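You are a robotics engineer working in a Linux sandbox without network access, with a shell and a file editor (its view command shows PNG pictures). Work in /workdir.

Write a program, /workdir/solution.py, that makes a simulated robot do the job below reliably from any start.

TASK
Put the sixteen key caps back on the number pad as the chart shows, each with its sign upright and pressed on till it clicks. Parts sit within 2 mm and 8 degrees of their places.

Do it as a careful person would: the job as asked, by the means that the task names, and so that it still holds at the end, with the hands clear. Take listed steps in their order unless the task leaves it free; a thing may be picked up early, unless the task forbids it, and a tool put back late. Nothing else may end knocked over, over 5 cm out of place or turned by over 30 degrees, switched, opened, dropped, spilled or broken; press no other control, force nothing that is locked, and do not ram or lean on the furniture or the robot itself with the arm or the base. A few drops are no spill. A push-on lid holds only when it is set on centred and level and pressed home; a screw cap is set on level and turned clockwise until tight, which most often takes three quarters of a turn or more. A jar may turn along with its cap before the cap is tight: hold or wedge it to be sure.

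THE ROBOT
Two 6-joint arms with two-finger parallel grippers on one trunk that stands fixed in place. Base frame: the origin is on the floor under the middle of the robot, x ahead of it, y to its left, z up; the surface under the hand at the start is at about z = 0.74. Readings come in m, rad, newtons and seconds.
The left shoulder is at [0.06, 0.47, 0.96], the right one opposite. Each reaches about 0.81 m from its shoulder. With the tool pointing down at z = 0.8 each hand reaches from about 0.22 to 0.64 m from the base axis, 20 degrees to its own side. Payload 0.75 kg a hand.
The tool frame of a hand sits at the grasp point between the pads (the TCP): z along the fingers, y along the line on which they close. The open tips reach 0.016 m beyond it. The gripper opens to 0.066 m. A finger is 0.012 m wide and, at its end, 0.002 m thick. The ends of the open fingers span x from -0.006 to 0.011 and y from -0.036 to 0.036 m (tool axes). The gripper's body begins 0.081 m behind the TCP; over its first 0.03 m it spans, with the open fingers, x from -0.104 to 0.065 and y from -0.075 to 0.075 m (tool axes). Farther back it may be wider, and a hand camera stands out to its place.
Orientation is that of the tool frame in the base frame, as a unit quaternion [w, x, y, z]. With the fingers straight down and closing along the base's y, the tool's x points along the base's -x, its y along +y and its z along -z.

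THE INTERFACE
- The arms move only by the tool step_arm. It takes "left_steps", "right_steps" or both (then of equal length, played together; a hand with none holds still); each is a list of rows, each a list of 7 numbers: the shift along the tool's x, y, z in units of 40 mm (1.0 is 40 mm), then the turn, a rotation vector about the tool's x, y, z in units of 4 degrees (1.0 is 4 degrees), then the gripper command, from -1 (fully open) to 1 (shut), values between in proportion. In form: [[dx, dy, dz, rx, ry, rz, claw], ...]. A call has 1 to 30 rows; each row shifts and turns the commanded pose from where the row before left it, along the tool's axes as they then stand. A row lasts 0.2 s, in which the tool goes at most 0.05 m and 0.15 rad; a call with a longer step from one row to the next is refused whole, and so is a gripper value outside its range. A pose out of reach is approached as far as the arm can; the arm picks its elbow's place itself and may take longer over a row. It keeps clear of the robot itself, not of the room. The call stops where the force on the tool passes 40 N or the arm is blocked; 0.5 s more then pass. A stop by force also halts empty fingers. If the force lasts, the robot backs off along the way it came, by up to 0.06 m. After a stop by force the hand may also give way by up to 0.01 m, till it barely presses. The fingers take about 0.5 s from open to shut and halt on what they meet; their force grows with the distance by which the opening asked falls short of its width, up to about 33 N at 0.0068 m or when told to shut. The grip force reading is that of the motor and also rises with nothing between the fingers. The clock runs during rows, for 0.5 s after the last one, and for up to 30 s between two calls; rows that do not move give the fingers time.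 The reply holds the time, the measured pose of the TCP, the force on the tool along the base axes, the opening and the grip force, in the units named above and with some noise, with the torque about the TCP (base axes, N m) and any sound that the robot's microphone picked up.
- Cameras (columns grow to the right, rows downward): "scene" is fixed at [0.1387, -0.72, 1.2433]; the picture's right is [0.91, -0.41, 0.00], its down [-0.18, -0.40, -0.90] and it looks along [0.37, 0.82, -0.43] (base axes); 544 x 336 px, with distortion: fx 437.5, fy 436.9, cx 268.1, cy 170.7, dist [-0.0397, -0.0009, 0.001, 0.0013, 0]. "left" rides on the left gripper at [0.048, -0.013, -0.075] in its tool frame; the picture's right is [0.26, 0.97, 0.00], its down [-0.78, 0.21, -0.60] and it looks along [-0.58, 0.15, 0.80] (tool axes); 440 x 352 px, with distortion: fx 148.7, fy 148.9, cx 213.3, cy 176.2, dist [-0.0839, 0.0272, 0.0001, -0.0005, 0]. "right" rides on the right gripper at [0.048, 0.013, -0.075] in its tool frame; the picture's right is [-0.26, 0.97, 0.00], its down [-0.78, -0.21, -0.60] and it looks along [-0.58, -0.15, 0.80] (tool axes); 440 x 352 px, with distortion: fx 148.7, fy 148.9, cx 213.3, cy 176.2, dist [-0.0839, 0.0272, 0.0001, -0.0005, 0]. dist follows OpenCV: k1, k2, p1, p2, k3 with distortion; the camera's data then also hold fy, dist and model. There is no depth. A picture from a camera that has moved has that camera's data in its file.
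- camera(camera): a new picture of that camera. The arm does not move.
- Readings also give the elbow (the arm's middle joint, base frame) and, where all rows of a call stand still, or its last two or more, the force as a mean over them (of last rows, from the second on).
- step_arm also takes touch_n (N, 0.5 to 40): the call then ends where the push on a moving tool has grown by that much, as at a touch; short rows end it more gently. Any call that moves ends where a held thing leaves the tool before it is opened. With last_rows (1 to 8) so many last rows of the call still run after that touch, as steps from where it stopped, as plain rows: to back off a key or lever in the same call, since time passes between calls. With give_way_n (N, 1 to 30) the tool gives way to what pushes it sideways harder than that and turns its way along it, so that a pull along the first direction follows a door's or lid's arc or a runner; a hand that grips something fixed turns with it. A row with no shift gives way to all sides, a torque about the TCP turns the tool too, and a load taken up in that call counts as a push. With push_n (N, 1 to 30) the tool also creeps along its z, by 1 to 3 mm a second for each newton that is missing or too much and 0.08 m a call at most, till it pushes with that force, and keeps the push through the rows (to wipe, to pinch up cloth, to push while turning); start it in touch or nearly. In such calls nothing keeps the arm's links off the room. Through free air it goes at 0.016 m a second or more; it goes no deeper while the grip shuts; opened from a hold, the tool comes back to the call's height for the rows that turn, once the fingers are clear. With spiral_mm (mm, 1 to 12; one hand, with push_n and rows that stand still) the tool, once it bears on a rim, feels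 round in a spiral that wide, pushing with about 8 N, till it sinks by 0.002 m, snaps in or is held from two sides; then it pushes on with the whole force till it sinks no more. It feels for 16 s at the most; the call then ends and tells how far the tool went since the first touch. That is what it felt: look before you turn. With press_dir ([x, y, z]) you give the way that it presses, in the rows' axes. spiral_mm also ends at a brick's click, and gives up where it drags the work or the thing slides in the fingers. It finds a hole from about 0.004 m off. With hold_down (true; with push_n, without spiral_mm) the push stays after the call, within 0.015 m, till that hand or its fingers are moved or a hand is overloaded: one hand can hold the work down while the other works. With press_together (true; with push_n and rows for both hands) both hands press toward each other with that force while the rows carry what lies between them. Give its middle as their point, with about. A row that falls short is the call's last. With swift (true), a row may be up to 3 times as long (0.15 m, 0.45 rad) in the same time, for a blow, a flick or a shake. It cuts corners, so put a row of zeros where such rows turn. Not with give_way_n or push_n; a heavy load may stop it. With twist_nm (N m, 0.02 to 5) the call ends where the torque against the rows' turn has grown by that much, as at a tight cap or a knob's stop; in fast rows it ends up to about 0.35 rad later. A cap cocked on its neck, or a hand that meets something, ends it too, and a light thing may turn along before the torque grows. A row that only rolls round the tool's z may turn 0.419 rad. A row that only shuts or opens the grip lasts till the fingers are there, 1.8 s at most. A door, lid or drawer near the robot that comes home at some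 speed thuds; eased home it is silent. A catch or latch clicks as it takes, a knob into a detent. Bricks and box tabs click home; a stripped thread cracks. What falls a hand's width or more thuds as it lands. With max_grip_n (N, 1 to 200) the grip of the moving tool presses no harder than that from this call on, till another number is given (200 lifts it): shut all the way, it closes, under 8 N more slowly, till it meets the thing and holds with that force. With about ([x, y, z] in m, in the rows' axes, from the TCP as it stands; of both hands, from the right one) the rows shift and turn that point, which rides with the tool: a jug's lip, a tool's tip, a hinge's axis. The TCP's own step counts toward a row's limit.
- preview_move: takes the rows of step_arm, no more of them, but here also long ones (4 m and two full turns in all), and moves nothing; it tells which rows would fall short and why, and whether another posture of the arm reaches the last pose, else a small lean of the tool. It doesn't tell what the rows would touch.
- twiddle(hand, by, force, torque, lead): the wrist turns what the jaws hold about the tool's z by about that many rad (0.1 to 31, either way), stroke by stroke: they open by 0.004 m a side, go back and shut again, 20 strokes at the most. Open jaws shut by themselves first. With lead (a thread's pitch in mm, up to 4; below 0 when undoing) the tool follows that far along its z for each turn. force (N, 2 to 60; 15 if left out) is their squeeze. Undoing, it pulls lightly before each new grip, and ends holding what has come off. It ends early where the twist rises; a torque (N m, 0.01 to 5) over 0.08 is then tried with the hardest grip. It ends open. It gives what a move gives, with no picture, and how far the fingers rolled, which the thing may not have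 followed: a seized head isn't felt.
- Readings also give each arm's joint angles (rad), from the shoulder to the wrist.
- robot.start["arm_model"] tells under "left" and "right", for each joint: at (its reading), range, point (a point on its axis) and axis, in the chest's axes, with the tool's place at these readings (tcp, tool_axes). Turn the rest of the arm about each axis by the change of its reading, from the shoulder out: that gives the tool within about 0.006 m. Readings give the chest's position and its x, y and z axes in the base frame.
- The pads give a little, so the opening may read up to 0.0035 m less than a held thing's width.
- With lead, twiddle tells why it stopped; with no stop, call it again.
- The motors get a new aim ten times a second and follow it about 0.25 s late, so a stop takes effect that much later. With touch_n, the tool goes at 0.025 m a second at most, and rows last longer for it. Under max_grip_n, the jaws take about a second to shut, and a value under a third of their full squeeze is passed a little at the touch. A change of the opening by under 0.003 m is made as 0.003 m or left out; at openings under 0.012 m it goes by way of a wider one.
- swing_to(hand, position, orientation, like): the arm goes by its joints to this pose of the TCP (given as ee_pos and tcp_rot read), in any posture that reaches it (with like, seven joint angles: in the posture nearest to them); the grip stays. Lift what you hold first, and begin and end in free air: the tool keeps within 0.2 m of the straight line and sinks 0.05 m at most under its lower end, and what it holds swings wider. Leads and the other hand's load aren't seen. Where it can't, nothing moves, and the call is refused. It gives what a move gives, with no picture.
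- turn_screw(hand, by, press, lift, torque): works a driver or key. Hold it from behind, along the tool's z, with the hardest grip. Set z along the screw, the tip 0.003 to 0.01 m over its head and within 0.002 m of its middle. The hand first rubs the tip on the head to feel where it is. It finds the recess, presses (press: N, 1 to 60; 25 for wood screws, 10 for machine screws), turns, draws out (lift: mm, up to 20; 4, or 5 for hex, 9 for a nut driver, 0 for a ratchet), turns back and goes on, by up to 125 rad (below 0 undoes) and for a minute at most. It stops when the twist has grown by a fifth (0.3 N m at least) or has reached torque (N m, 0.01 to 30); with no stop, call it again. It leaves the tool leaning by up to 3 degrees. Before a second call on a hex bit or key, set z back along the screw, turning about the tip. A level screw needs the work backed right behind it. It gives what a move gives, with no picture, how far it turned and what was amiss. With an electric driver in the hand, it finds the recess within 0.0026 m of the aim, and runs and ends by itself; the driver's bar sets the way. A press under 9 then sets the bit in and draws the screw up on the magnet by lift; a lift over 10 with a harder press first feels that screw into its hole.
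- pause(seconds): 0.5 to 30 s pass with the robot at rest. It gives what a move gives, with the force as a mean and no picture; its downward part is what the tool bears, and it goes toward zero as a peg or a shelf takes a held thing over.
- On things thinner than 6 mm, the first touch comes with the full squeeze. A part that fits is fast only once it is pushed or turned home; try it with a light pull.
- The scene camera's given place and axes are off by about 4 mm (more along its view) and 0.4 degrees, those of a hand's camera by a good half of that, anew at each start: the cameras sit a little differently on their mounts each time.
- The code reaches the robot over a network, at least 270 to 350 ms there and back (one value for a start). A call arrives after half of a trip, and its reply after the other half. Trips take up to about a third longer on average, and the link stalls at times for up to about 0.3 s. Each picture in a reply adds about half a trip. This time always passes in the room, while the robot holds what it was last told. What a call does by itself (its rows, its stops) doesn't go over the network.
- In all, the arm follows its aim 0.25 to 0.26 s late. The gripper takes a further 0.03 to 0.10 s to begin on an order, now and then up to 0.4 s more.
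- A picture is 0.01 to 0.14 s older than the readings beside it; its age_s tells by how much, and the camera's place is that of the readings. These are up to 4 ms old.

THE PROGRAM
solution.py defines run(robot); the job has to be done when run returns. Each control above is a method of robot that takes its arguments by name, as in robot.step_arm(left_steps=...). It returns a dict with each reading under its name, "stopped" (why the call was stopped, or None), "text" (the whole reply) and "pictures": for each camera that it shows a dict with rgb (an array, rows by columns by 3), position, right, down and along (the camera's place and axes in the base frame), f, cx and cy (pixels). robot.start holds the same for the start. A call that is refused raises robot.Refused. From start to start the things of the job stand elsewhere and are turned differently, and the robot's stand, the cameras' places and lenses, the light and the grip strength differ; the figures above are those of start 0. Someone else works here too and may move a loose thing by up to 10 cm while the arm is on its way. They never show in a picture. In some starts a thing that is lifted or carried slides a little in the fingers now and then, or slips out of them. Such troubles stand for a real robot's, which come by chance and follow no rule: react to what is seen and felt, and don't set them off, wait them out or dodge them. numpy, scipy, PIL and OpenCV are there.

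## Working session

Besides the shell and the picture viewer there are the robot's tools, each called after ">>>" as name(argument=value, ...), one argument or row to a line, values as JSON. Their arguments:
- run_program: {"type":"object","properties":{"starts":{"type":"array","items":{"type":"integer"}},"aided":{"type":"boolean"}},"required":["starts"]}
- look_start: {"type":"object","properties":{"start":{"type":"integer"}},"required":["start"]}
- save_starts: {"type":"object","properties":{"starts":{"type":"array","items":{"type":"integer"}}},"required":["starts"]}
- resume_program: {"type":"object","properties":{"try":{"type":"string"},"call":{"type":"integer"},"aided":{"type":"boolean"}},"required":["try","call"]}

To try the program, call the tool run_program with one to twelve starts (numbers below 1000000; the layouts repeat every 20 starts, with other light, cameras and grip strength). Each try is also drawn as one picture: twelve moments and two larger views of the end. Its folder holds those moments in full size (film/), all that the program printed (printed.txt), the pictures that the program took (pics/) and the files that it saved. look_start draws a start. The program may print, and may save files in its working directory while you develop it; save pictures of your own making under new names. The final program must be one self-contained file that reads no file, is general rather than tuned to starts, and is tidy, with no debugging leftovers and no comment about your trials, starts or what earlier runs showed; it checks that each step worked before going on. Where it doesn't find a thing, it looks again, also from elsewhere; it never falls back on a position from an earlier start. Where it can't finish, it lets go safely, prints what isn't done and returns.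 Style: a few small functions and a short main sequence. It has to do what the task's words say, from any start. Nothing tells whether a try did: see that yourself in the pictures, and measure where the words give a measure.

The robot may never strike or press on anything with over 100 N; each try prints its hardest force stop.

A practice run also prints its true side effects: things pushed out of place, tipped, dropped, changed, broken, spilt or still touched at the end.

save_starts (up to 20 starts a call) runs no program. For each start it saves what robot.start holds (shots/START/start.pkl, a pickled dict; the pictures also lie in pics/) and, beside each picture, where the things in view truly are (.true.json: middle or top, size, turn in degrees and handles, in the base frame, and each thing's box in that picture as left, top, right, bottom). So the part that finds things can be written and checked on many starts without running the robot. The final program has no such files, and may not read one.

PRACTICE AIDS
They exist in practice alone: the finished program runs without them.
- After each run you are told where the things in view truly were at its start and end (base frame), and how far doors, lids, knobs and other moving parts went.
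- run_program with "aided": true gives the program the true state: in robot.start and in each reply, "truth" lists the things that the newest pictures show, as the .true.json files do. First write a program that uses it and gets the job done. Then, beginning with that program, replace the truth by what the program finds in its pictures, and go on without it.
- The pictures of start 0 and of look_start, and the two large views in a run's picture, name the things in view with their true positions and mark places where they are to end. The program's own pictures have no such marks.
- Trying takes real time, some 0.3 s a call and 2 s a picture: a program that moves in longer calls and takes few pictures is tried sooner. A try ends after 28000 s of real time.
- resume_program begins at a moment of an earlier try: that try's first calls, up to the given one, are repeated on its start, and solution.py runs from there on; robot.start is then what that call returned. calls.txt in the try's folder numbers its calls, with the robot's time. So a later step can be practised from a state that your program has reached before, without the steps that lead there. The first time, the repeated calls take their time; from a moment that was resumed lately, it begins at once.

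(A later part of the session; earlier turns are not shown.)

View /workdir/my/a.png

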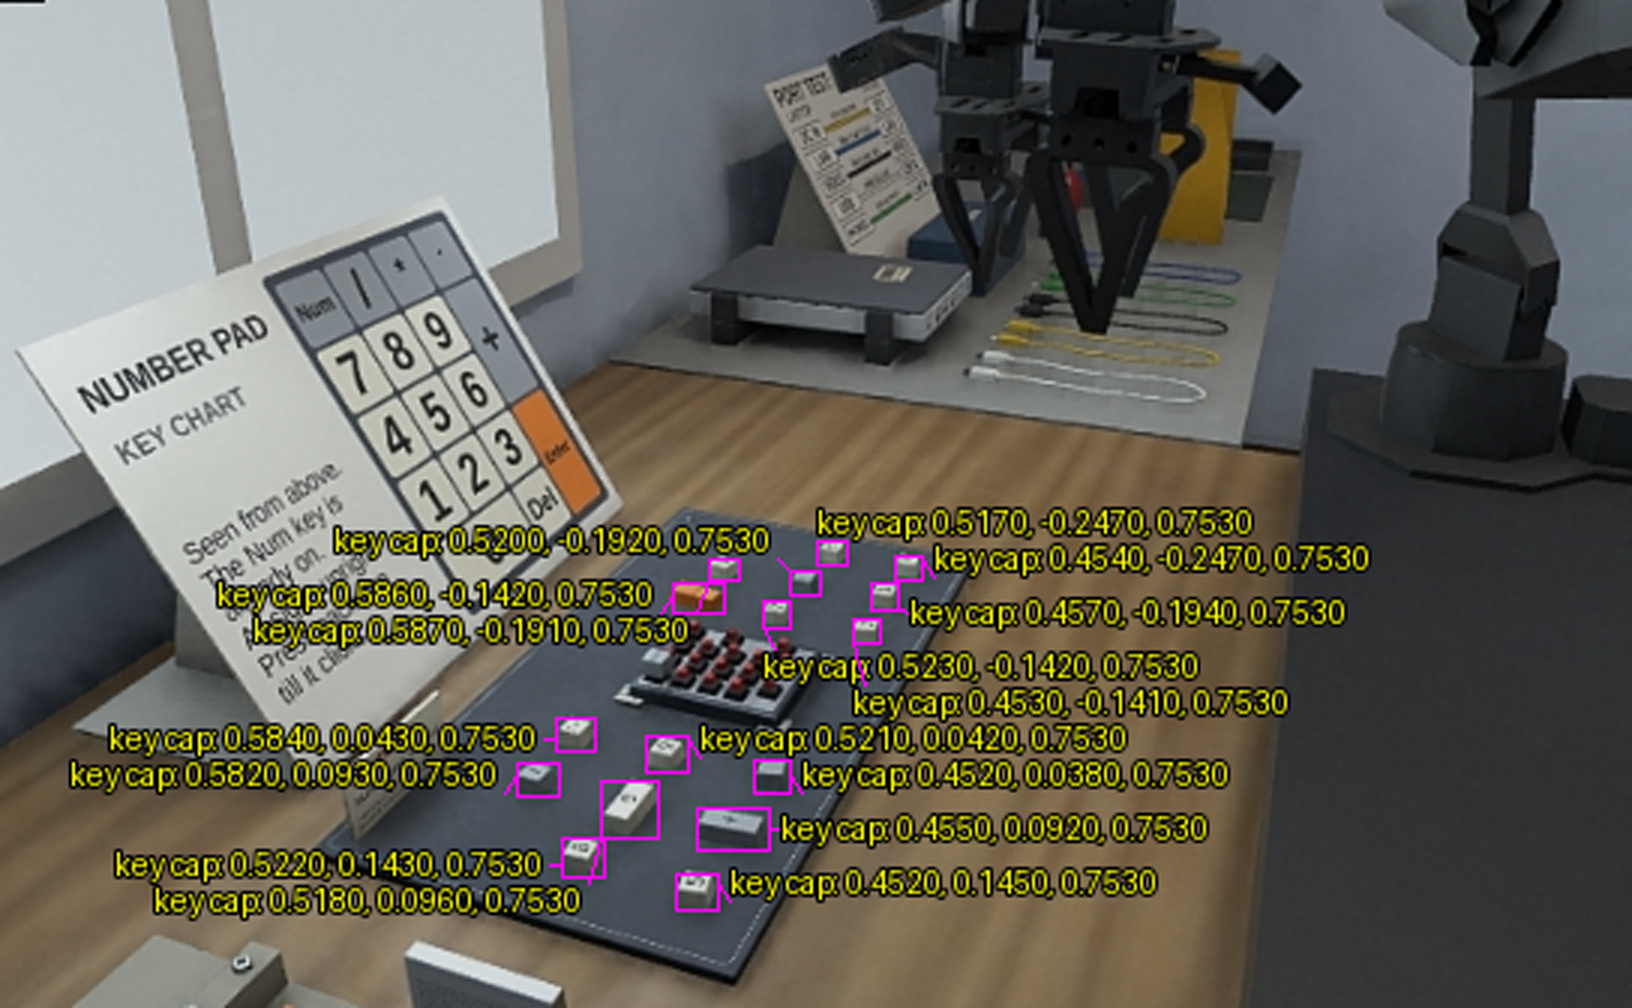

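```bash
cd /workdir; cat > my/geo.py <<'E'
import numpy as np, cv2, pickle
def K(p): return np.array([[p['f'],0,p['cx']],[0,p['fy'],p['cy']],[0,0,1.]])
def Rc(p): return np.array([p['right'],p['down'],p['along']],float)
def proj(p,X):
    X=np.atleast_2d(X); c=(X-np.array(p['position']))@Rc(p).T
    uv,_=cv2.projectPoints(c,np.zeros(3),np.zeros(3),K(p),np.array(p['dist'],float))
    return uv[:,0]
def ortho(p,z,x0,x1,y0,y1,res):
    xs=np.arange(x1,x0,-res); ys=np.arange(y1,y0,-res)
    X,Y=np.meshgrid(xs,ys,indexing='ij')
    P=np.stack([X,Y,np.full_like(X,z)],-1).reshape(-1,3)
    c=(P-np.array(p['position']))@Rc(p).T
    x=c[:,0]/c[:,2]; y=c[:,1]/c[:,2]; r2=x*x+y*y; k1,k2,p1,p2,k3=p['dist']
    g=1+k1*r2+k2*r2*r2
    u=p['f']*(x*g+2*p1*x*y+p2*(r2+2*x*x))+p['cx']; v=p['fy']*(y*g+p1*(r2+2*y*y)+2*p2*x*y)+p['cy']
    return cv2.remap(p['rgb'],u.reshape(X.shape).astype('f4'),v.reshape(X.shape).astype('f4'),cv2.INTER_CUBIC)
E
python3 -c "
import sys; sys.path.insert(0,'my')
from geo import *
o=[]
for i in (0,1,18):
    s=pickle.load(open(f'shots/{i}/start.pkl','rb'))
    im=ortho(s['pictures']['scene'],0.768,0.38,0.72,-0.32,0.24,0.001).copy()
    for x in np.arange(0.40,0.72,0.05): cv2.line(im,(0,int(round((0.72-x)*1000))),(15,int(round((0.72-x)*1000))),(0,255,0)); cv2.putText(im,'%.2f'%x,(16,int((0.72-x)*1000)),0,0.35,(0,255,0))
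    for y in np.arange(-0.3,0.24,0.05): cv2.line(im,(int(round((0.24-y)*1000)),0),(int(round((0.24-y)*1000)),15),(0,255,0)); cv2.putText(im,'%.2f'%y,(int((0.24-y)*1000),25),0,0.35,(0,255,0))
    o.append(im)
cv2.imwrite('my/a.png',cv2.resize(np.vstack(o[:2]),None,fx=2,fy=2)[...,::-1])
"
```

```text
(no output)
```

View /workdir/my/a.png

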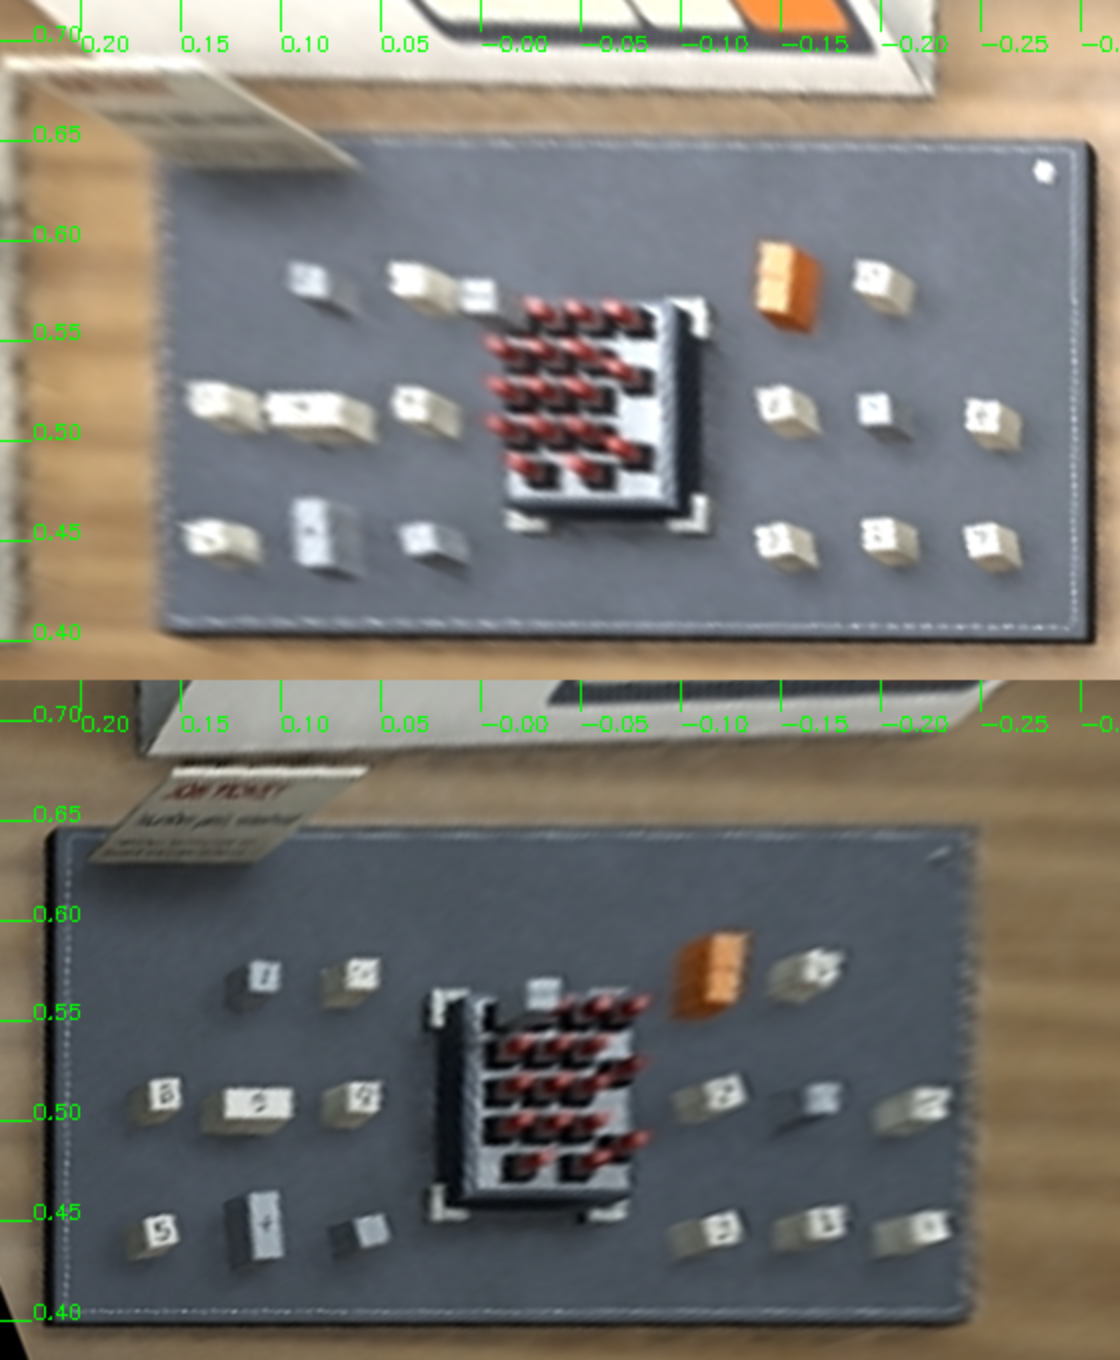

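```bash
cd /workdir; cat > my/kin.py <<'E'
import numpy as np, pickle
from scipy.spatial.transform import Rotation as Rot
def fk(m,q):
    R=np.eye(3); t=np.zeros(3)
    for a,p,q0,qq in zip(m['axis'],m['point'],m['at'],q):
        a=np.array(a); p=np.array(p)
        if not a.any(): continue
        Rj=Rot.from_rotvec(a/np.linalg.norm(a)*(qq-q0)).as_matrix()
        t=t+R@(p-Rj@p); R=R@Rj
    return R@np.array(m['tcp'])+t+[0,0,0.96], R@np.array(m['tool_axes']).T
E
python3 -c "
import sys; sys.path.insert(0,'my')
from kin import *
s=pickle.load(open('shots/0/start.pkl','rb'))
m=s['arm_model']['left']
P=np.array(m['point']); print(np.linalg.norm(P[3]-P[1]),np.linalg.norm(P[5]-P[3]),np.linalg.norm(np.array(m['tcp'])-P[5]))
for e in (0.035,0.1,0.2,0.3,0.4,0.6,0.8,1.0,1.2,1.5,2,2.5,2.8,2.9,3.0,3.1):
    q=list(m['at']); q[3]=e
    p,R=fk(m,q); w=p-0.1996*R[:,2]
    print(e,np.linalg.norm(w-[0.06,0.47,0.96]))
for i in range(1,5):
    s2=pickle.load(open(f'shots/{i}/start.pkl','rb'))
    print(fk(m,s2['left_joint angles'])[0], s2['left_ee_pos'])
def need(sh,p,ax,L=0.2126,reach=0.595):
    for a in np.arange(0,80,1.):
        t=np.radians(a)
        d=np.array([np.sin(t),0,-np.cos(t)]) if ax=='y' else np.array([0,-np.sign(sh[1])*np.sin(t),-np.cos(t)])
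        if ax=='free':
            h=(np.array(p)-sh)[:2]; h/=np.linalg.norm(h); d=np.r_[h*np.sin(t),-np.cos(t)]
        if np.linalg.norm(np.array(p)-L*d-sh)<reach: return a
L=np.array([0.06,0.47,0.96]);Rr=np.array([0.06,-0.47,0.96])
import json
pts=[(x['centre'][0],x['centre'][1],0.753) for x in json.load(open('shots/0/pics/000_scene.true.json'))['things']]
pts=sorted(pts,key=lambda p:p[1])+[(x,y,0.78) for x in (0.48,0.52,0.56) for y in (-0.017,-0.036,-0.055,-0.075)]
for p in pts: print(p,'L',[need(L,p,a) for a in ('y','x','free')],'R',[need(Rr,p,a) for a in ('y','x','free')])
"
```

```text
0.3058329936419549 0.3000505790695962 0.19965442644729917
0.035 0.6038744223004344
0.1 0.6051323920663133
0.2 0.6058196147558211
0.3 0.6049927450191193
0.4 0.6026538501802517
0.6 0.5934671416917301
0.8 0.5783513071134149
1.0 0.557457427628232
1.2 0.5309943444683449
1.5 0.4814507036598146
2 0.3755170886374139
2.5 0.24625235101725887
2.8 0.16080859582095905
2.9 0.13143925258240818
3.0 0.10175593203238689
3.1 0.07185085005041422
[0.27893844 0.07764642 1.08468136] [0.2789, 0.0778, 1.085]
[0.33040793 0.12581455 0.9934582 ] [0.3303, 0.1258, 0.9932]
[0.34049315 0.09168213 1.01617954] [0.3408, 0.0919, 1.0162]
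[0.28149254 0.06728173 1.06897427] [0.2818, 0.0675, 1.0691]
(0.454, -0.247, 0.753) L [None, None, None] R [np.float64(0.0), np.float64(0.0), np.float64(0.0)]
(0.517, -0.247, 0.753) L [None, None, None] R [np.float64(0.0), np.float64(0.0), np.float64(0.0)]
(0.457, -0.194, 0.753) L [None, None, np.float64(63.0)] R [np.float64(0.0), np.float64(0.0), np.float64(0.0)]
(0.52, -0.192, 0.753) L [None, None, None] R [np.float64(0.0), np.float64(0.0), np.float64(0.0)]
(0.587, -0.191, 0.753) L [None, None, None] R [np.float64(1.0), np.float64(1.0), np.float64(1.0)]
(0.523, -0.142, 0.753) L [None, None, np.float64(58.0)] R [np.float64(0.0), np.float64(0.0), np.float64(0.0)]
(0.586, -0.142, 0.753) L [None, None, None] R [np.float64(8.0), np.float64(14.0), np.float64(7.0)]
(0.453, -0.141, 0.753) L [None, np.float64(54.0), np.float64(39.0)] R [np.float64(0.0), np.float64(0.0), np.float64(0.0)]
(0.452, 0.038, 0.753) L [np.float64(0.0), np.float64(0.0), np.float64(0.0)] R [np.float64(23.0), np.float64(17.0), np.float64(13.0)]
(0.521, 0.042, 0.753) L [np.float64(13.0), np.float64(15.0), np.float64(10.0)] R [np.float64(53.0), np.float64(41.0), np.float64(27.0)]
(0.584, 0.043, 0.753) L [np.float64(32.0), np.float64(46.0), np.float64(23.0)] R [None, None, np.float64(42.0)]
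(0.455, 0.092, 0.753) L [np.float64(0.0), np.float64(0.0), np.float64(0.0)] R [None, np.float64(34.0), np.float64(26.0)]
(0.582, 0.093, 0.753) L [np.float64(17.0), np.float64(26.0), np.float64(14.0)] R [None, None, np.float64(58.0)]
(0.518, 0.096, 0.753) L [np.float64(0.0), np.float64(0.0), np.float64(0.0)] R [None, None, np.float64(40.0)]
(0.522, 0.143, 0.753) L [np.float64(0.0), np.float64(0.0), np.float64(0.0)] R [None, None, np.float64(58.0)]
(0.452, 0.145, 0.753) L [np.float64(0.0), np.float64(0.0), np.float64(0.0)] R [None, np.float64(56.0), np.float64(40.0)]
(0.48, -0.017, 0.78) L [np.float64(22.0), np.float64(19.0), np.float64(14.0)] R [np.float64(10.0), np.float64(9.0), np.float64(7.0)]
(0.48, -0.036, 0.78) L [np.float64(31.0), np.float64(24.0), np.float64(18.0)] R [np.float64(4.0), np.float64(4.0), np.float64(3.0)]
(0.48, -0.055, 0.78) L [np.float64(42.0), np.float64(30.0), np.float64(22.0)] R [np.float64(0.0), np.float64(0.0), np.float64(0.0)]
(0.48, -0.075, 0.78) L [None, np.float64(36.0), np.float64(26.0)] R [np.float64(0.0), np.float64(0.0), np.float64(0.0)]
(0.52, -0.017, 0.78) L [np.float64(34.0), np.float64(32.0), np.float64(21.0)] R [np.float64(21.0), np.float64(21.0), np.float64(14.0)]
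(0.52, -0.036, 0.78) L [np.float64(45.0), np.float64(38.0), np.float64(25.0)] R [np.float64(15.0), np.float64(16.0), np.float64(11.0)]
(0.52, -0.055, 0.78) L [None, np.float64(45.0), np.float64(29.0)] R [np.float64(10.0), np.float64(11.0), np.float64(7.0)]
(0.52, -0.075, 0.78) L [None, np.float64(54.0), np.float64(34.0)] R [np.float64(5.0), np.float64(6.0), np.float64(4.0)]
(0.56, -0.017, 0.78) L [np.float64(50.0), np.float64(53.0), np.float64(29.0)] R [np.float64(33.0), np.float64(38.0), np.float64(23.0)]
(0.56, -0.036, 0.78) L [None, None, np.float64(34.0)] R [np.float64(26.0), np.float64(32.0), np.float64(19.0)]
(0.56, -0.055, 0.78) L [None, None, np.float64(38.0)] R [np.float64(21.0), np.float64(26.0), np.float64(16.0)]
(0.56, -0.075, 0.78) L [None, None, np.float64(44.0)] R [np.float64(16.0), np.float64(21.0), np.float64(12.0)]
```

```bash
cd /workdir; cat > my/base0.py <<'E'
import numpy as np, pickle, os, time
from scipy.spatial.transform import Rotation as Rot
np.set_printoptions(precision=4,suppress=True,linewidth=160)
LOG=[]
def keep(tag,r):
    LOG.append((tag,r)); return r
def dump(): pickle.dump(LOG,open('log.pkl','wb'))
def pose(r,h):
    w,x,y,z=r[h+'_tcp_rot']
    return np.array(r[h+'_ee_pos']),Rot.from_quat([x,y,z,w]).as_matrix()
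def quat(R):
    x,y,z,w=Rot.from_matrix(R).as_quat(); return [w,x,y,z]
def ori(lean,yaw=0):
    t=np.radians(lean)
    R=np.array([[np.cos(t),0,np.sin(t)],[0,-1,0],[np.sin(t),0,-np.cos(t)]]).T
    return Rot.from_euler('z',yaw,degrees=True).as_matrix()@R
def rows(p0,R0,p1,R1,g,step=0.03,n=None):
    rv=Rot.from_matrix(R0.T@R1).as_rotvec()
    n=n or int(max(1,np.ceil(np.linalg.norm(p1-p0)/step),np.ceil(np.linalg.norm(rv)/0.12)))
    out=[];R=R0
    for i in range(n):
        out.append([*map(float,R.T@(p1-p0)/n/0.04),*map(float,np.degrees(rv)/n/4),g])
        R=R@Rot.from_rotvec(rv/n).as_matrix()
    return out
E
cat my/base0.py > solution.py; cat >> solution.py <<'E'
def run(robot):
    print(os.getcwd(), os.listdir('.'), os.path.exists('/workdir/my'))
    r=keep('start',robot.start)
    p,R=pose(r,'left')
    r=keep('lpark',robot.step_arm(left_steps=rows(p,R,np.array([0.33,0.27,1.0]),R,-1)))
    print(r['text'], list(r.keys()), list(r['pictures']))
    r=keep('swing',robot.swing_to(hand='right',position=[0.45,-0.15,0.92],orientation=quat(ori(30)),like=[0.8,0.3,0,1.2,0,1.2,-2.3]))
    print(r['text'])
    for c in ('scene','right'): r=keep(c,robot.camera(camera=c))
    print(r['text'])
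    cp,cR=np.array([0.45,-0.15,0.92]),ori(30)
    for t in ([0.51,-0.05,0.90],[0.51,-0.05,0.83],[0.51,-0.05,0.81],[0.51,-0.19,0.81],[0.51,-0.19,0.79],[0.45,-0.19,0.79]):
        t=np.array(t)
        r=keep('mv',robot.step_arm(right_steps=rows(cp,cR,t,cR,-1))); cp=t
        p,R=pose(r,'right'); print(t,p,(p-t)*1000,np.degrees(Rot.from_matrix(R@cR.T).as_rotvec()),r['right_contact_force'],r['right_joint angles'],r['stopped'])
        r=keep('right',robot.camera(camera='right'))
    r=keep('scene',robot.camera(camera='scene'))
    dump()
E
```

```text
(no output)
```

>>> run_program(
  starts=[0],
  aided=true,
)

```text
start 0: the program ran to its end; ended at 19 s after 17 calls; force stops 0; side effects: none; picture: runs/003_start0/film.png
truly, at the start (base frame, m): key cap middle [0.582, 0.093, 0.753], turned -94.0 degrees; key cap middle [0.52, -0.192, 0.753], turned -85.0 degrees; key cap middle [0.452, 0.038, 0.753], turned -77.0 degrees; key cap middle [0.455, 0.092, 0.753], turned -85.0 degrees; key cap middle [0.454, -0.247, 0.753], turned -81.0 degrees; key cap middle [0.522, 0.143, 0.753], turned -85.0 degrees; key cap middle [0.521, 0.042, 0.753], turned -93.0 degrees; key cap middle [0.587, -0.191, 0.753], turned -100.0 degrees; key cap middle [0.452, 0.145, 0.753], turned -79.0 degrees; key cap middle [0.517, -0.247, 0.753], turned -94.0 degrees; key cap middle [0.457, -0.194, 0.753], turned -86.0 degrees; key cap middle [0.523, -0.142, 0.753], turned -79.0 degrees; key cap middle [0.453, -0.141, 0.753], turned -80.0 degrees; key cap middle [0.518, 0.096, 0.753], turned -90.0 degrees; key cap middle [0.584, 0.043, 0.753], turned -91.0 degrees; key cap middle [0.586, -0.142, 0.753], turned -96.0 degrees
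truly, at the end (base frame, m): key cap middle [0.582, 0.093, 0.753], turned -94.0 degrees; key cap middle [0.52, -0.192, 0.753], turned -85.0 degrees; key cap middle [0.452, 0.038, 0.753], turned -77.0 degrees; key cap middle [0.455, 0.092, 0.753], turned -85.0 degrees; key cap middle [0.454, -0.247, 0.753], turned -81.0 degrees; key cap middle [0.522, 0.143, 0.753], turned -85.0 degrees; key cap middle [0.521, 0.042, 0.753], turned -93.0 degrees; key cap middle [0.587, -0.191, 0.753], turned -100.0 degrees; key cap middle [0.452, 0.145, 0.753], turned -79.0 degrees; key cap middle [0.517, -0.247, 0.753], turned -94.0 degrees; key cap middle [0.457, -0.194, 0.753], turned -86.0 degrees; key cap middle [0.523, -0.142, 0.753], turned -79.0 degrees; key cap middle [0.453, -0.141, 0.753], turned -80.0 degrees; key cap middle [0.518, 0.096, 0.753], turned -90.0 degrees; key cap middle [0.584, 0.043, 0.753], turned -91.0 degrees; key cap middle [0.586, -0.142, 0.753], turned -96.0 degrees
8]
right_contact_force: [-0.4, -1.0, -0.9]
right_moment: [0.06, 0.01, -0.03]
right_opening: 0.0661
right_grasp_force: 0.1
right_joint angles: [0.869, 0.077, 0.0, 1.454, 0.0, 1.632, 0.866]
right_elbow: [0.1129, -0.407, 1.2549]
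left joints allow a turn about the tool's z of: [3.665, -2.269]
chest position: [-0.0002, 0.0001, 0.9601]
chest axes: [[1.0, 0.0, 0.0], [0.0, 1.0, 0.0], [0.0, 0.0, 1.0]] ['stopped', 'text', 'time', 'left_ee_pos', 'left_tcp_rot', 'left_contact_force', 'left_moment', 'left_opening', 'left_grasp_force', 'left_joint angles', 'left_elbow', 'right_ee_pos', 'right_tcp_rot', 'right_contact_force', 'right_moment', 'right_opening', 'right_grasp_force', 'right_joint angles', 'right_elbow', "left joints allow a turn about the tool's z of", 'chest position', 'chest axes', 'truth', 'pictures'] []
time: 5.3
left_ee_pos: [0.33, 0.2672, 0.9979]
left_tcp_rot: [-0.01, 0.002, 1.0, 0.006]
left_contact_force: [4.0, -3.6, -0.2]
left_moment: [0.02, 0.05, 0.0]
left_opening: 0.0661
left_grasp_force: 0.0
left_joint angles: [0.642, -0.035, 0.0, 1.82, 0.002, 1.379, 0.637]
left_elbow: [0.099, 0.441, 1.2621]
right_ee_pos: [0.4469, -0.1494, 0.9158]
right_tcp_rot: [0.002, 0.967, -0.001, 0.255]
right_contact_force: [0.0, 0.8, 2.0]
right_moment: [0.0, 0.08, -0.1]
right_opening: 0.0661
right_grasp_force: 0.2
right_joint angles: [0.84, 0.361, 0.0, 1.658, -0.524, 0.834, -2.0]
right_elbow: [0.1678, -0.3498, 1.22]
chest position: [-0.0002, 0.0001, 0.9601]
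chest axes: [[1.0, 0.0, 0.0], [0.0, 1.0, 0.0], [0.0, 0.0, 1.0]]
taken
[ 0.51 -0.05  0.9 ] [ 0.5096 -0.0548  0.8877] [ -0.4  -4.8 -12.3] [-1.0475  0.9269 -0.5179] [-4.5, -5.4, -0.9] [0.871, 0.789, 0.0, 1.007, -0.457, 1.063, -2.1] None
[ 0.51 -0.05  0.83] [ 0.5086 -0.0536  0.8233] [-1.4 -3.6 -6.7] [-0.6346  0.5654 -0.2887] [0.6, 0.3, 2.5] [0.874, 0.869, 0.0, 1.08, -0.504, 0.92, -2.012] None
[ 0.51 -0.05  0.81] [ 0.5086 -0.0533  0.8031] [-1.4 -3.3 -6.9] [-0.6346  0.5654 -0.2887] [0.9, 0.6, 0.8] [0.874, 0.902, 0.0, 1.089, -0.52, 0.883, -1.986] None
[ 0.51 -0.19  0.81] [ 0.5044 -0.1933  0.7926] [ -5.6  -3.3 -17.4] [-1.1074  1.6216 -0.2967] [3.4, 3.7, -2.0] [0.677, 0.627, 0.0, 1.672, -0.646, 0.55, -1.957] None
[ 0.51 -0.19  0.79] [ 0.5072 -0.1912  0.7868] [-2.8 -1.2 -3.2] [-0.4724  0.4545 -0.0079] [0.8, 0.5, 1.3] [0.677, 0.642, 0.0, 1.676, -0.693, 0.515, -1.911] None
[ 0.45 -0.19  0.79] [ 0.4489 -0.1953  0.7756] [ -1.1  -5.3 -14.4] [-1.3575  1.2884 -0.2452] [2.4, 2.5, -2.0] [0.761, 0.569, 0.0, 1.876, -0.846, 0.482, -1.663] None
```

```bash
cd /workdir; ls -R runs/003_start0 | head -60; head -3 runs/003_start0/printed.txt; cat runs/003_start0/calls.txt | cut -c1-200
```

```text
runs/003_start0:
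calls.txt
film
film.png
log.pkl
pics
printed.txt
solution.py

runs/003_start0/film:
00_0s.png
01_5s.png
02_5s.png
03_6s.png
04_6s.png
05_12s.png
06_12s.png
07_17s.png
08_17s.png
09_18s.png
10_18s.png
11_19s.png

runs/003_start0/pics:
000_left.json
000_left.png
000_right.json
000_right.png
000_scene.json
000_scene.png
004_scene.json
004_scene.png
005_right.json
005_right.png
007_right.json
007_right.png
009_right.json
009_right.png
012_right.json
012_right.png
014_right.json
014_right.png
016_right.json
016_right.png
019_right.json
019_right.png
020_scene.json
020_scene.png
/workdir/runs/003_start0 ['.link', 'solution.py', 'printed.txt', 'pics'] True
time: 2.1
left_ee_pos: [0.3303, 0.2665, 0.9982]
1 2.1 s step_arm
2 5.3 s swing_to
3 5.6 s camera
4 6.1 s camera
5 7.9 s step_arm
6 8.2 s camera
7 9.9 s step_arm
8 10.2 s camera
9 11.5 s step_arm
10 11.9 s camera
11 13.9 s step_arm
12 14.2 s camera
13 15.4 s step_arm
14 15.8 s camera
15 17.3 s step_arm
16 17.7 s camera
17 18.2 s camera
```

View /workdir/runs/003_start0/film.png

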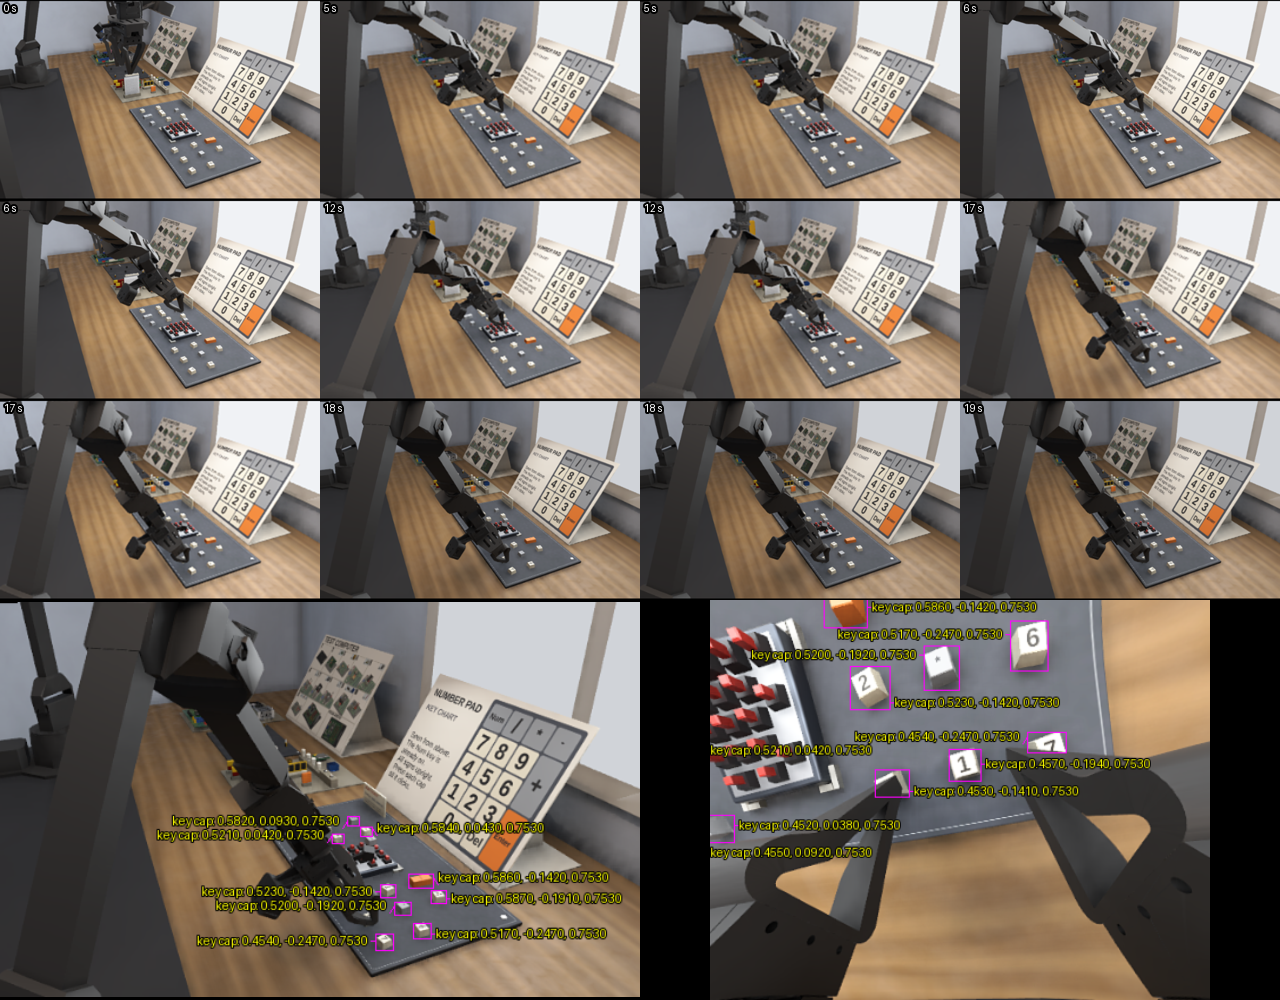

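```bash
cd /workdir; python3 -c "
import cv2, numpy as np
ims=[cv2.imread(f'runs/003_start0/pics/{n:03d}_right.png') for n in (7,12,14,19)]
ims=[cv2.resize(i[:260,20:420],None,fx=2,fy=2,interpolation=cv2.INTER_CUBIC) for i in ims]
cv2.imwrite('my/a.png',np.vstack([np.hstack(ims[:2]),np.hstack(ims[2:])]))
cv2.imwrite('my/b.png',cv2.resize(cv2.imread('runs/003_start0/pics/012_right.png')[40:240,120:340],None,fx=5,fy=5,interpolation=cv2.INTER_CUBIC))
"
```

```text
(no output)
```

View /workdir/my/a.png

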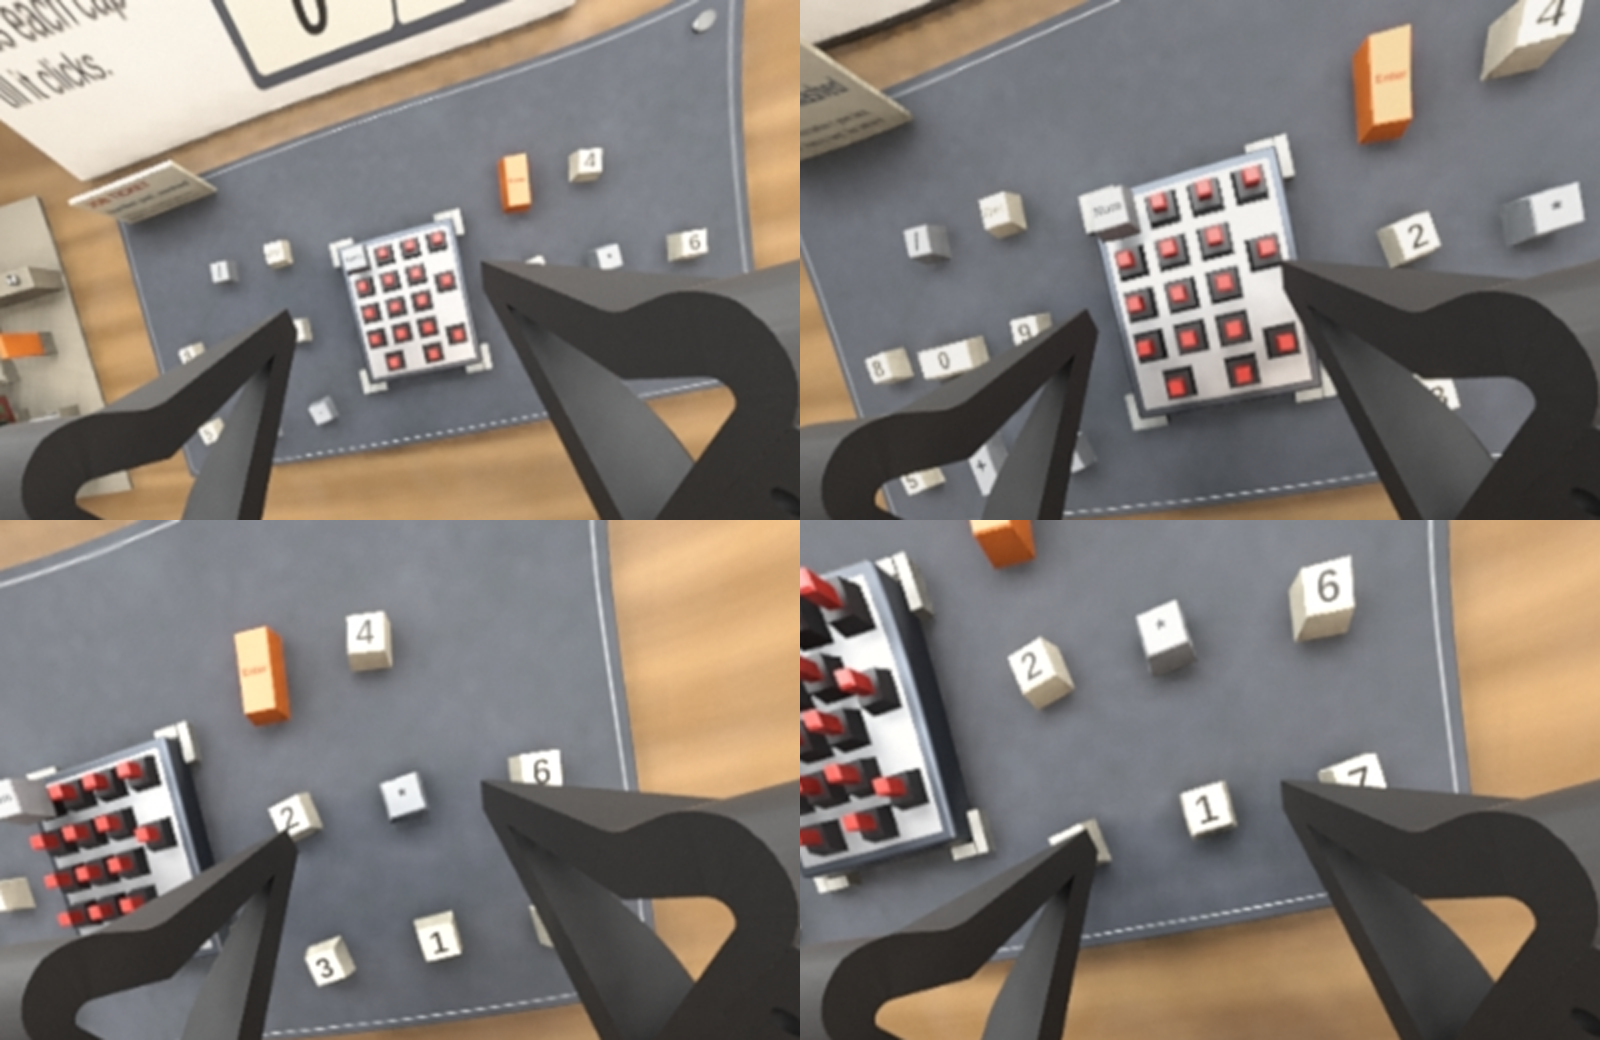

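View /workdir/my/b.png

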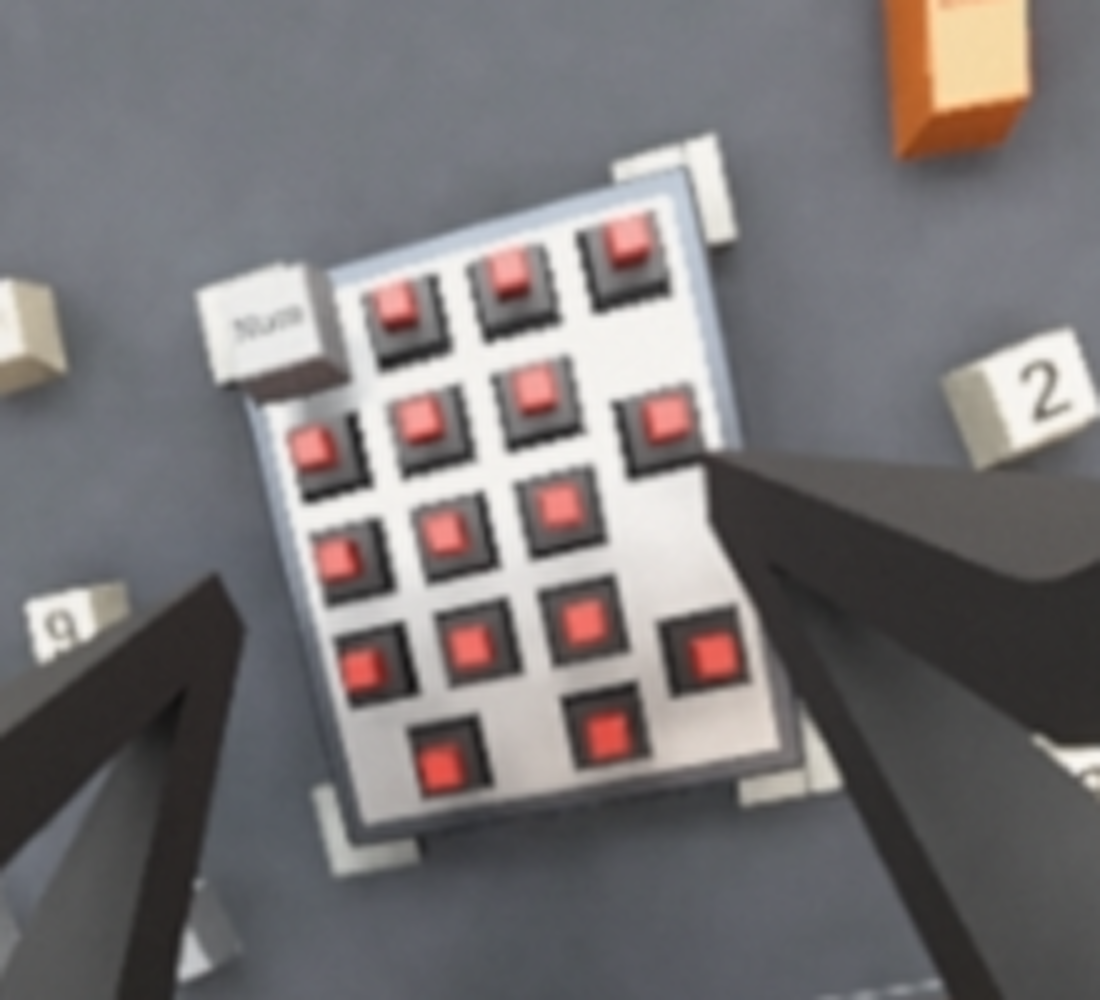

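```bash
cd /workdir; cat my/base0.py > solution.py; cat >> solution.py <<'E'
def run(robot):
    t0=time.time()
    r=keep('start',robot.start)
    p,R=pose(r,'left')
    r=robot.step_arm(left_steps=rows(p,R,np.array([0.33,0.27,1.0]),R,-1))
    r=robot.swing_to(hand='right',position=[0.45,-0.15,0.92],orientation=quat(ori(30)),like=[0.8,0.3,0,1.2,0,1.2,-2.3])
    cp,cR=np.array([0.45,-0.15,0.92]),ori(30)
    def mv(t,R=None,pic=False,g=-1):
        nonlocal cp,cR
        t=np.array(t,float); R=cR if R is None else R
        r=robot.step_arm(right_steps=rows(cp,cR,t,R,g)); cp,cR=t,R
        keep(('mv',cp,cR),r)
        if pic: keep(('pic',cp,cR),robot.camera(camera='right'))
    for t,l,y in (([.51,-.05,.87],30,0),([.51,-.05,.82],30,0),([.55,-.05,.82],30,0),([.47,-.05,.82],30,0),([.47,-.01,.82],30,0),([.51,-.1,.815],30,0),
        ([.45,-.12,.80],30,0),([.44,-.05,.80],30,0),([.44,.02,.81],30,0),([.50,-.05,.82],20,0),([.48,-.05,.82],10,0),([.50,-.05,.82],30,15),([.50,-.05,.82],30,-15),([.53,-.14,.80],30,0),([.56,-.15,.81],30,0),([.46,-.2,.82],30,0),([.51,-.05,.83],30,0)):
        mv(t,ori(l,y),True)
    print('t',time.time()-t0); t0=time.time()
    for ax in range(3):
        for s in (1,-1,1):
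            for i in range(14 if ax<2 else 20):
                d=np.zeros(3); d[ax]=0.001*s
                mv(cp+d,pic=(i%7==6))
    print('t',time.time()-t0); t0=time.time()
    rng=np.random.default_rng(0)
    c=np.array([.51,-.05,.835])
    for i in range(60):
        mv(c+rng.uniform(-1,1,3)*rng.choice([0.003,0.01,0.02]),Rot.from_rotvec(rng.normal(size=3)*0.015).as_matrix()@ori(30),pic=i%5==0)
    for i in range(3): keep(('pause',cp,cR),robot.pause(seconds=2))
    for g in (-0.5,0,0.3,0.5,0.7,1): mv(cp,pic=True,g=g)
    print('t',time.time()-t0)
    dump()
E
```

```text
(no output)
```

>>> run_program(
  starts=[1],
)

```text
start 1: the program ran to its end; ended at 301 s after 285 calls; force stops 0; side effects: none; picture: runs/004_start1/film.png
truly, at the start (base frame, m): key cap middle [0.582, 0.093, 0.753], turned -94.0 degrees; key cap middle [0.52, -0.192, 0.753], turned -85.0 degrees; key cap middle [0.452, 0.038, 0.753], turned -77.0 degrees; key cap middle [0.455, 0.092, 0.753], turned -85.0 degrees; key cap middle [0.454, -0.247, 0.753], turned -81.0 degrees; key cap middle [0.522, 0.143, 0.753], turned -85.0 degrees; key cap middle [0.521, 0.042, 0.753], turned -93.0 degrees; key cap middle [0.587, -0.191, 0.753], turned -100.0 degrees; key cap middle [0.452, 0.145, 0.753], turned -79.0 degrees; key cap middle [0.517, -0.247, 0.753], turned -94.0 degrees; key cap middle [0.457, -0.194, 0.753], turned -86.0 degrees; key cap middle [0.523, -0.142, 0.753], turned -79.0 degrees; key cap middle [0.453, -0.141, 0.753], turned -80.0 degrees; key cap middle [0.518, 0.096, 0.753], turned -90.0 degrees; key cap middle [0.584, 0.043, 0.753], turned -91.0 degrees; key cap middle [0.586, -0.142, 0.753], turned -96.0 degrees
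truly, at the end (base frame, m): key cap middle [0.582, 0.093, 0.753], turned -94.0 degrees; key cap middle [0.52, -0.192, 0.753], turned -85.0 degrees; key cap middle [0.452, 0.038, 0.753], turned -77.0 degrees; key cap middle [0.455, 0.092, 0.753], turned -85.0 degrees; key cap middle [0.454, -0.247, 0.753], turned -81.0 degrees; key cap middle [0.522, 0.143, 0.753], turned -85.0 degrees; key cap middle [0.521, 0.042, 0.753], turned -93.0 degrees; key cap middle [0.587, -0.191, 0.753], turned -100.0 degrees; key cap middle [0.452, 0.145, 0.753], turned -79.0 degrees; key cap middle [0.517, -0.247, 0.753], turned -94.0 degrees; key cap middle [0.457, -0.194, 0.753], turned -86.0 degrees; key cap middle [0.523, -0.142, 0.753], turned -79.0 degrees; key cap middle [0.453, -0.141, 0.753], turned -80.0 degrees; key cap middle [0.518, 0.096, 0.753], turned -90.0 degrees; key cap middle [0.584, 0.043, 0.753], turned -91.0 degrees; key cap middle [0.586, -0.142, 0.753], turned -96.0 degrees
t 59.56263184547424
t 171.1826572418213
t 105.57076096534729
```

```bash
cd /workdir; cat >> my/kin.py <<'E'
def chain(m,q):
    R=np.eye(3); t=np.zeros(3); A=[];P=[]
    for a,p,q0,qq in zip(m['axis'],m['point'],m['at'],q):
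        a=np.array(a); p=np.array(p)
        if not a.any(): A.append(a);P.append(p);continue
        a=a/np.linalg.norm(a)
        A.append(R@a);P.append(R@p+t+[0,0,0.96])
        Rj=Rot.from_rotvec(a*(qq-q0)).as_matrix()
        t=t+R@(p-Rj@p); R=R@Rj
    p=R@np.array(m['tcp'])+t+[0,0,0.96]
    A=np.array(A);P=np.array(P)
    J=np.vstack([np.cross(A,p-P).T,A.T])
    return p,Rot.from_matrix(R@np.array(m['tool_axes']).T).as_matrix(),J
def ik(m,p,R,q):
    q=np.array(q,float)
    for i in range(12):
        p1,R1,J=chain(m,q)
        e=np.r_[p-p1,Rot.from_matrix(R@R1.T).as_rotvec()]
        q+=np.linalg.lstsq(J,e,rcond=None)[0]
    return q
def pose(r,h):
    w,x,y,z=r[h+'_tcp_rot']
    return np.array(r[h+'_ee_pos']),Rot.from_quat([x,y,z,w]).as_matrix()
np.set_printoptions(precision=4,suppress=True,linewidth=160)
E
cat > my/plot.py <<'E'
import numpy as np, cv2
def plot(series,path,W=1400,H=170,titles=None):
    out=[]
    cols=[(0,0,200),(200,0,0),(0,150,0),(0,140,200),(150,0,150)]
    for k,ss in enumerate(series):
        im=np.full((H,W,3),255,'u1')
        lo=min(np.nanmin(s) for s in ss); hi=max(np.nanmax(s) for s in ss)+1e-9
        if lo<0<hi: y=int(H-8-(0-lo)/(hi-lo)*(H-16)); cv2.line(im,(0,y),(W,y),(200,200,200))
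        for c,s in zip(cols,ss):
            pts=np.array([(40+i*(W-50)/max(1,len(s)-1),H-8-(v-lo)/(hi-lo)*(H-16)) for i,v in enumerate(s)]).astype(int)
            cv2.polylines(im,[pts],False,c,1,cv2.LINE_AA)
            for p in pts: cv2.circle(im,tuple(map(int,p)),2,c,-1)
        cv2.putText(im,'%.2f'%hi,(0,12),0,0.4,0);cv2.putText(im,'%.2f'%lo,(0,H-4),0,0.4,0)
        if titles: cv2.putText(im,titles[k],(0,H//2),0,0.45,0)
        im[-1]=0; out.append(im)
    cv2.imwrite(path,np.vstack(out))
E
python3 -c "
import sys; sys.path.insert(0,'my')
from kin import *
from plot import *
L=pickle.load(open('runs/004_start1/log.pkl','rb'))
m=L[0][1]['arm_model']['right']
QC=[];QR=[];PC=[];PR=[]
for t,r in L[1:]:
    if t[0] in('mv','pause'):
        q=np.array(r['right_joint angles']); 
        QC.append(ik(m,t[1],t[2],q)); QR.append(q); PC.append(t[1]); PR.append(r['right_ee_pos'])
QC,QR,PC,PR=map(np.array,(QC,QR,PC,PR))
pickle.dump((QC,QR,PC,PR),open('my/q.pkl','wb'))
J=[0,1,3,4,5,6]
s=slice(17,None)
plot([[1000*(QC[s,j]-QC[17,j]),1000*(QR[s,j]-QC[17,j]),1000*(QR[s,j]-QC[s,j])] for j in J],'my/a.png',titles=[str(j) for j in J])
print((QR-QC)[:17]*1000)
"
```

```text
[[ -4.8813   8.8578   0.      24.1799   2.7725   0.2866   4.3125]
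 [ -2.8805   9.0637  -0.       3.5584   3.8337   5.3805  -3.8213]
 [ -0.2556   8.9655   0.      21.8337  -2.404   -0.8032   5.6185]
 [ -0.7638  40.1706  -0.       1.8735   4.3991   0.3558  -3.9011]
 [ -1.6006  11.6828  -0.      15.3335   1.2174   2.9862   1.3293]
 [ -0.9943  34.4342  -0.       8.8323   0.5009  -1.4066   7.1345]
 [ -2.6711  36.8245   0.      -0.2267   3.0497   2.2063  -0.1578]
 [  0.4142   0.6103  -0.      28.7208  -3.5239  -3.2521   6.1293]
 [ -2.4475  14.7356  -0.      12.7552   0.9257   1.3191   1.9051]
 [ -5.364   37.9562   0.      15.4007  -2.5065   0.6546   5.0711]
 [  2.5392   5.767    0.      27.4757  -0.6177 -10.6127  -0.04  ]
 [ -5.9216  39.7027  -0.      -4.3114  11.0373  12.2941  -6.246 ]
 [ -5.2861   2.3855  -0.      34.0164   2.7251 -12.4509  -1.4507]
 [ -0.1565  33.0249   0.       3.0765   3.0958   6.3514   2.5557]
 [ -0.5951   5.2159  -0.      18.3933   2.2691   0.5287   0.8873]
 [ -1.6286  38.4005  -0.      -3.931    1.4974  -0.5593   3.495 ]
 [ -1.8807   8.61     0.      17.9275   1.8614   1.1247   2.1312]]
```

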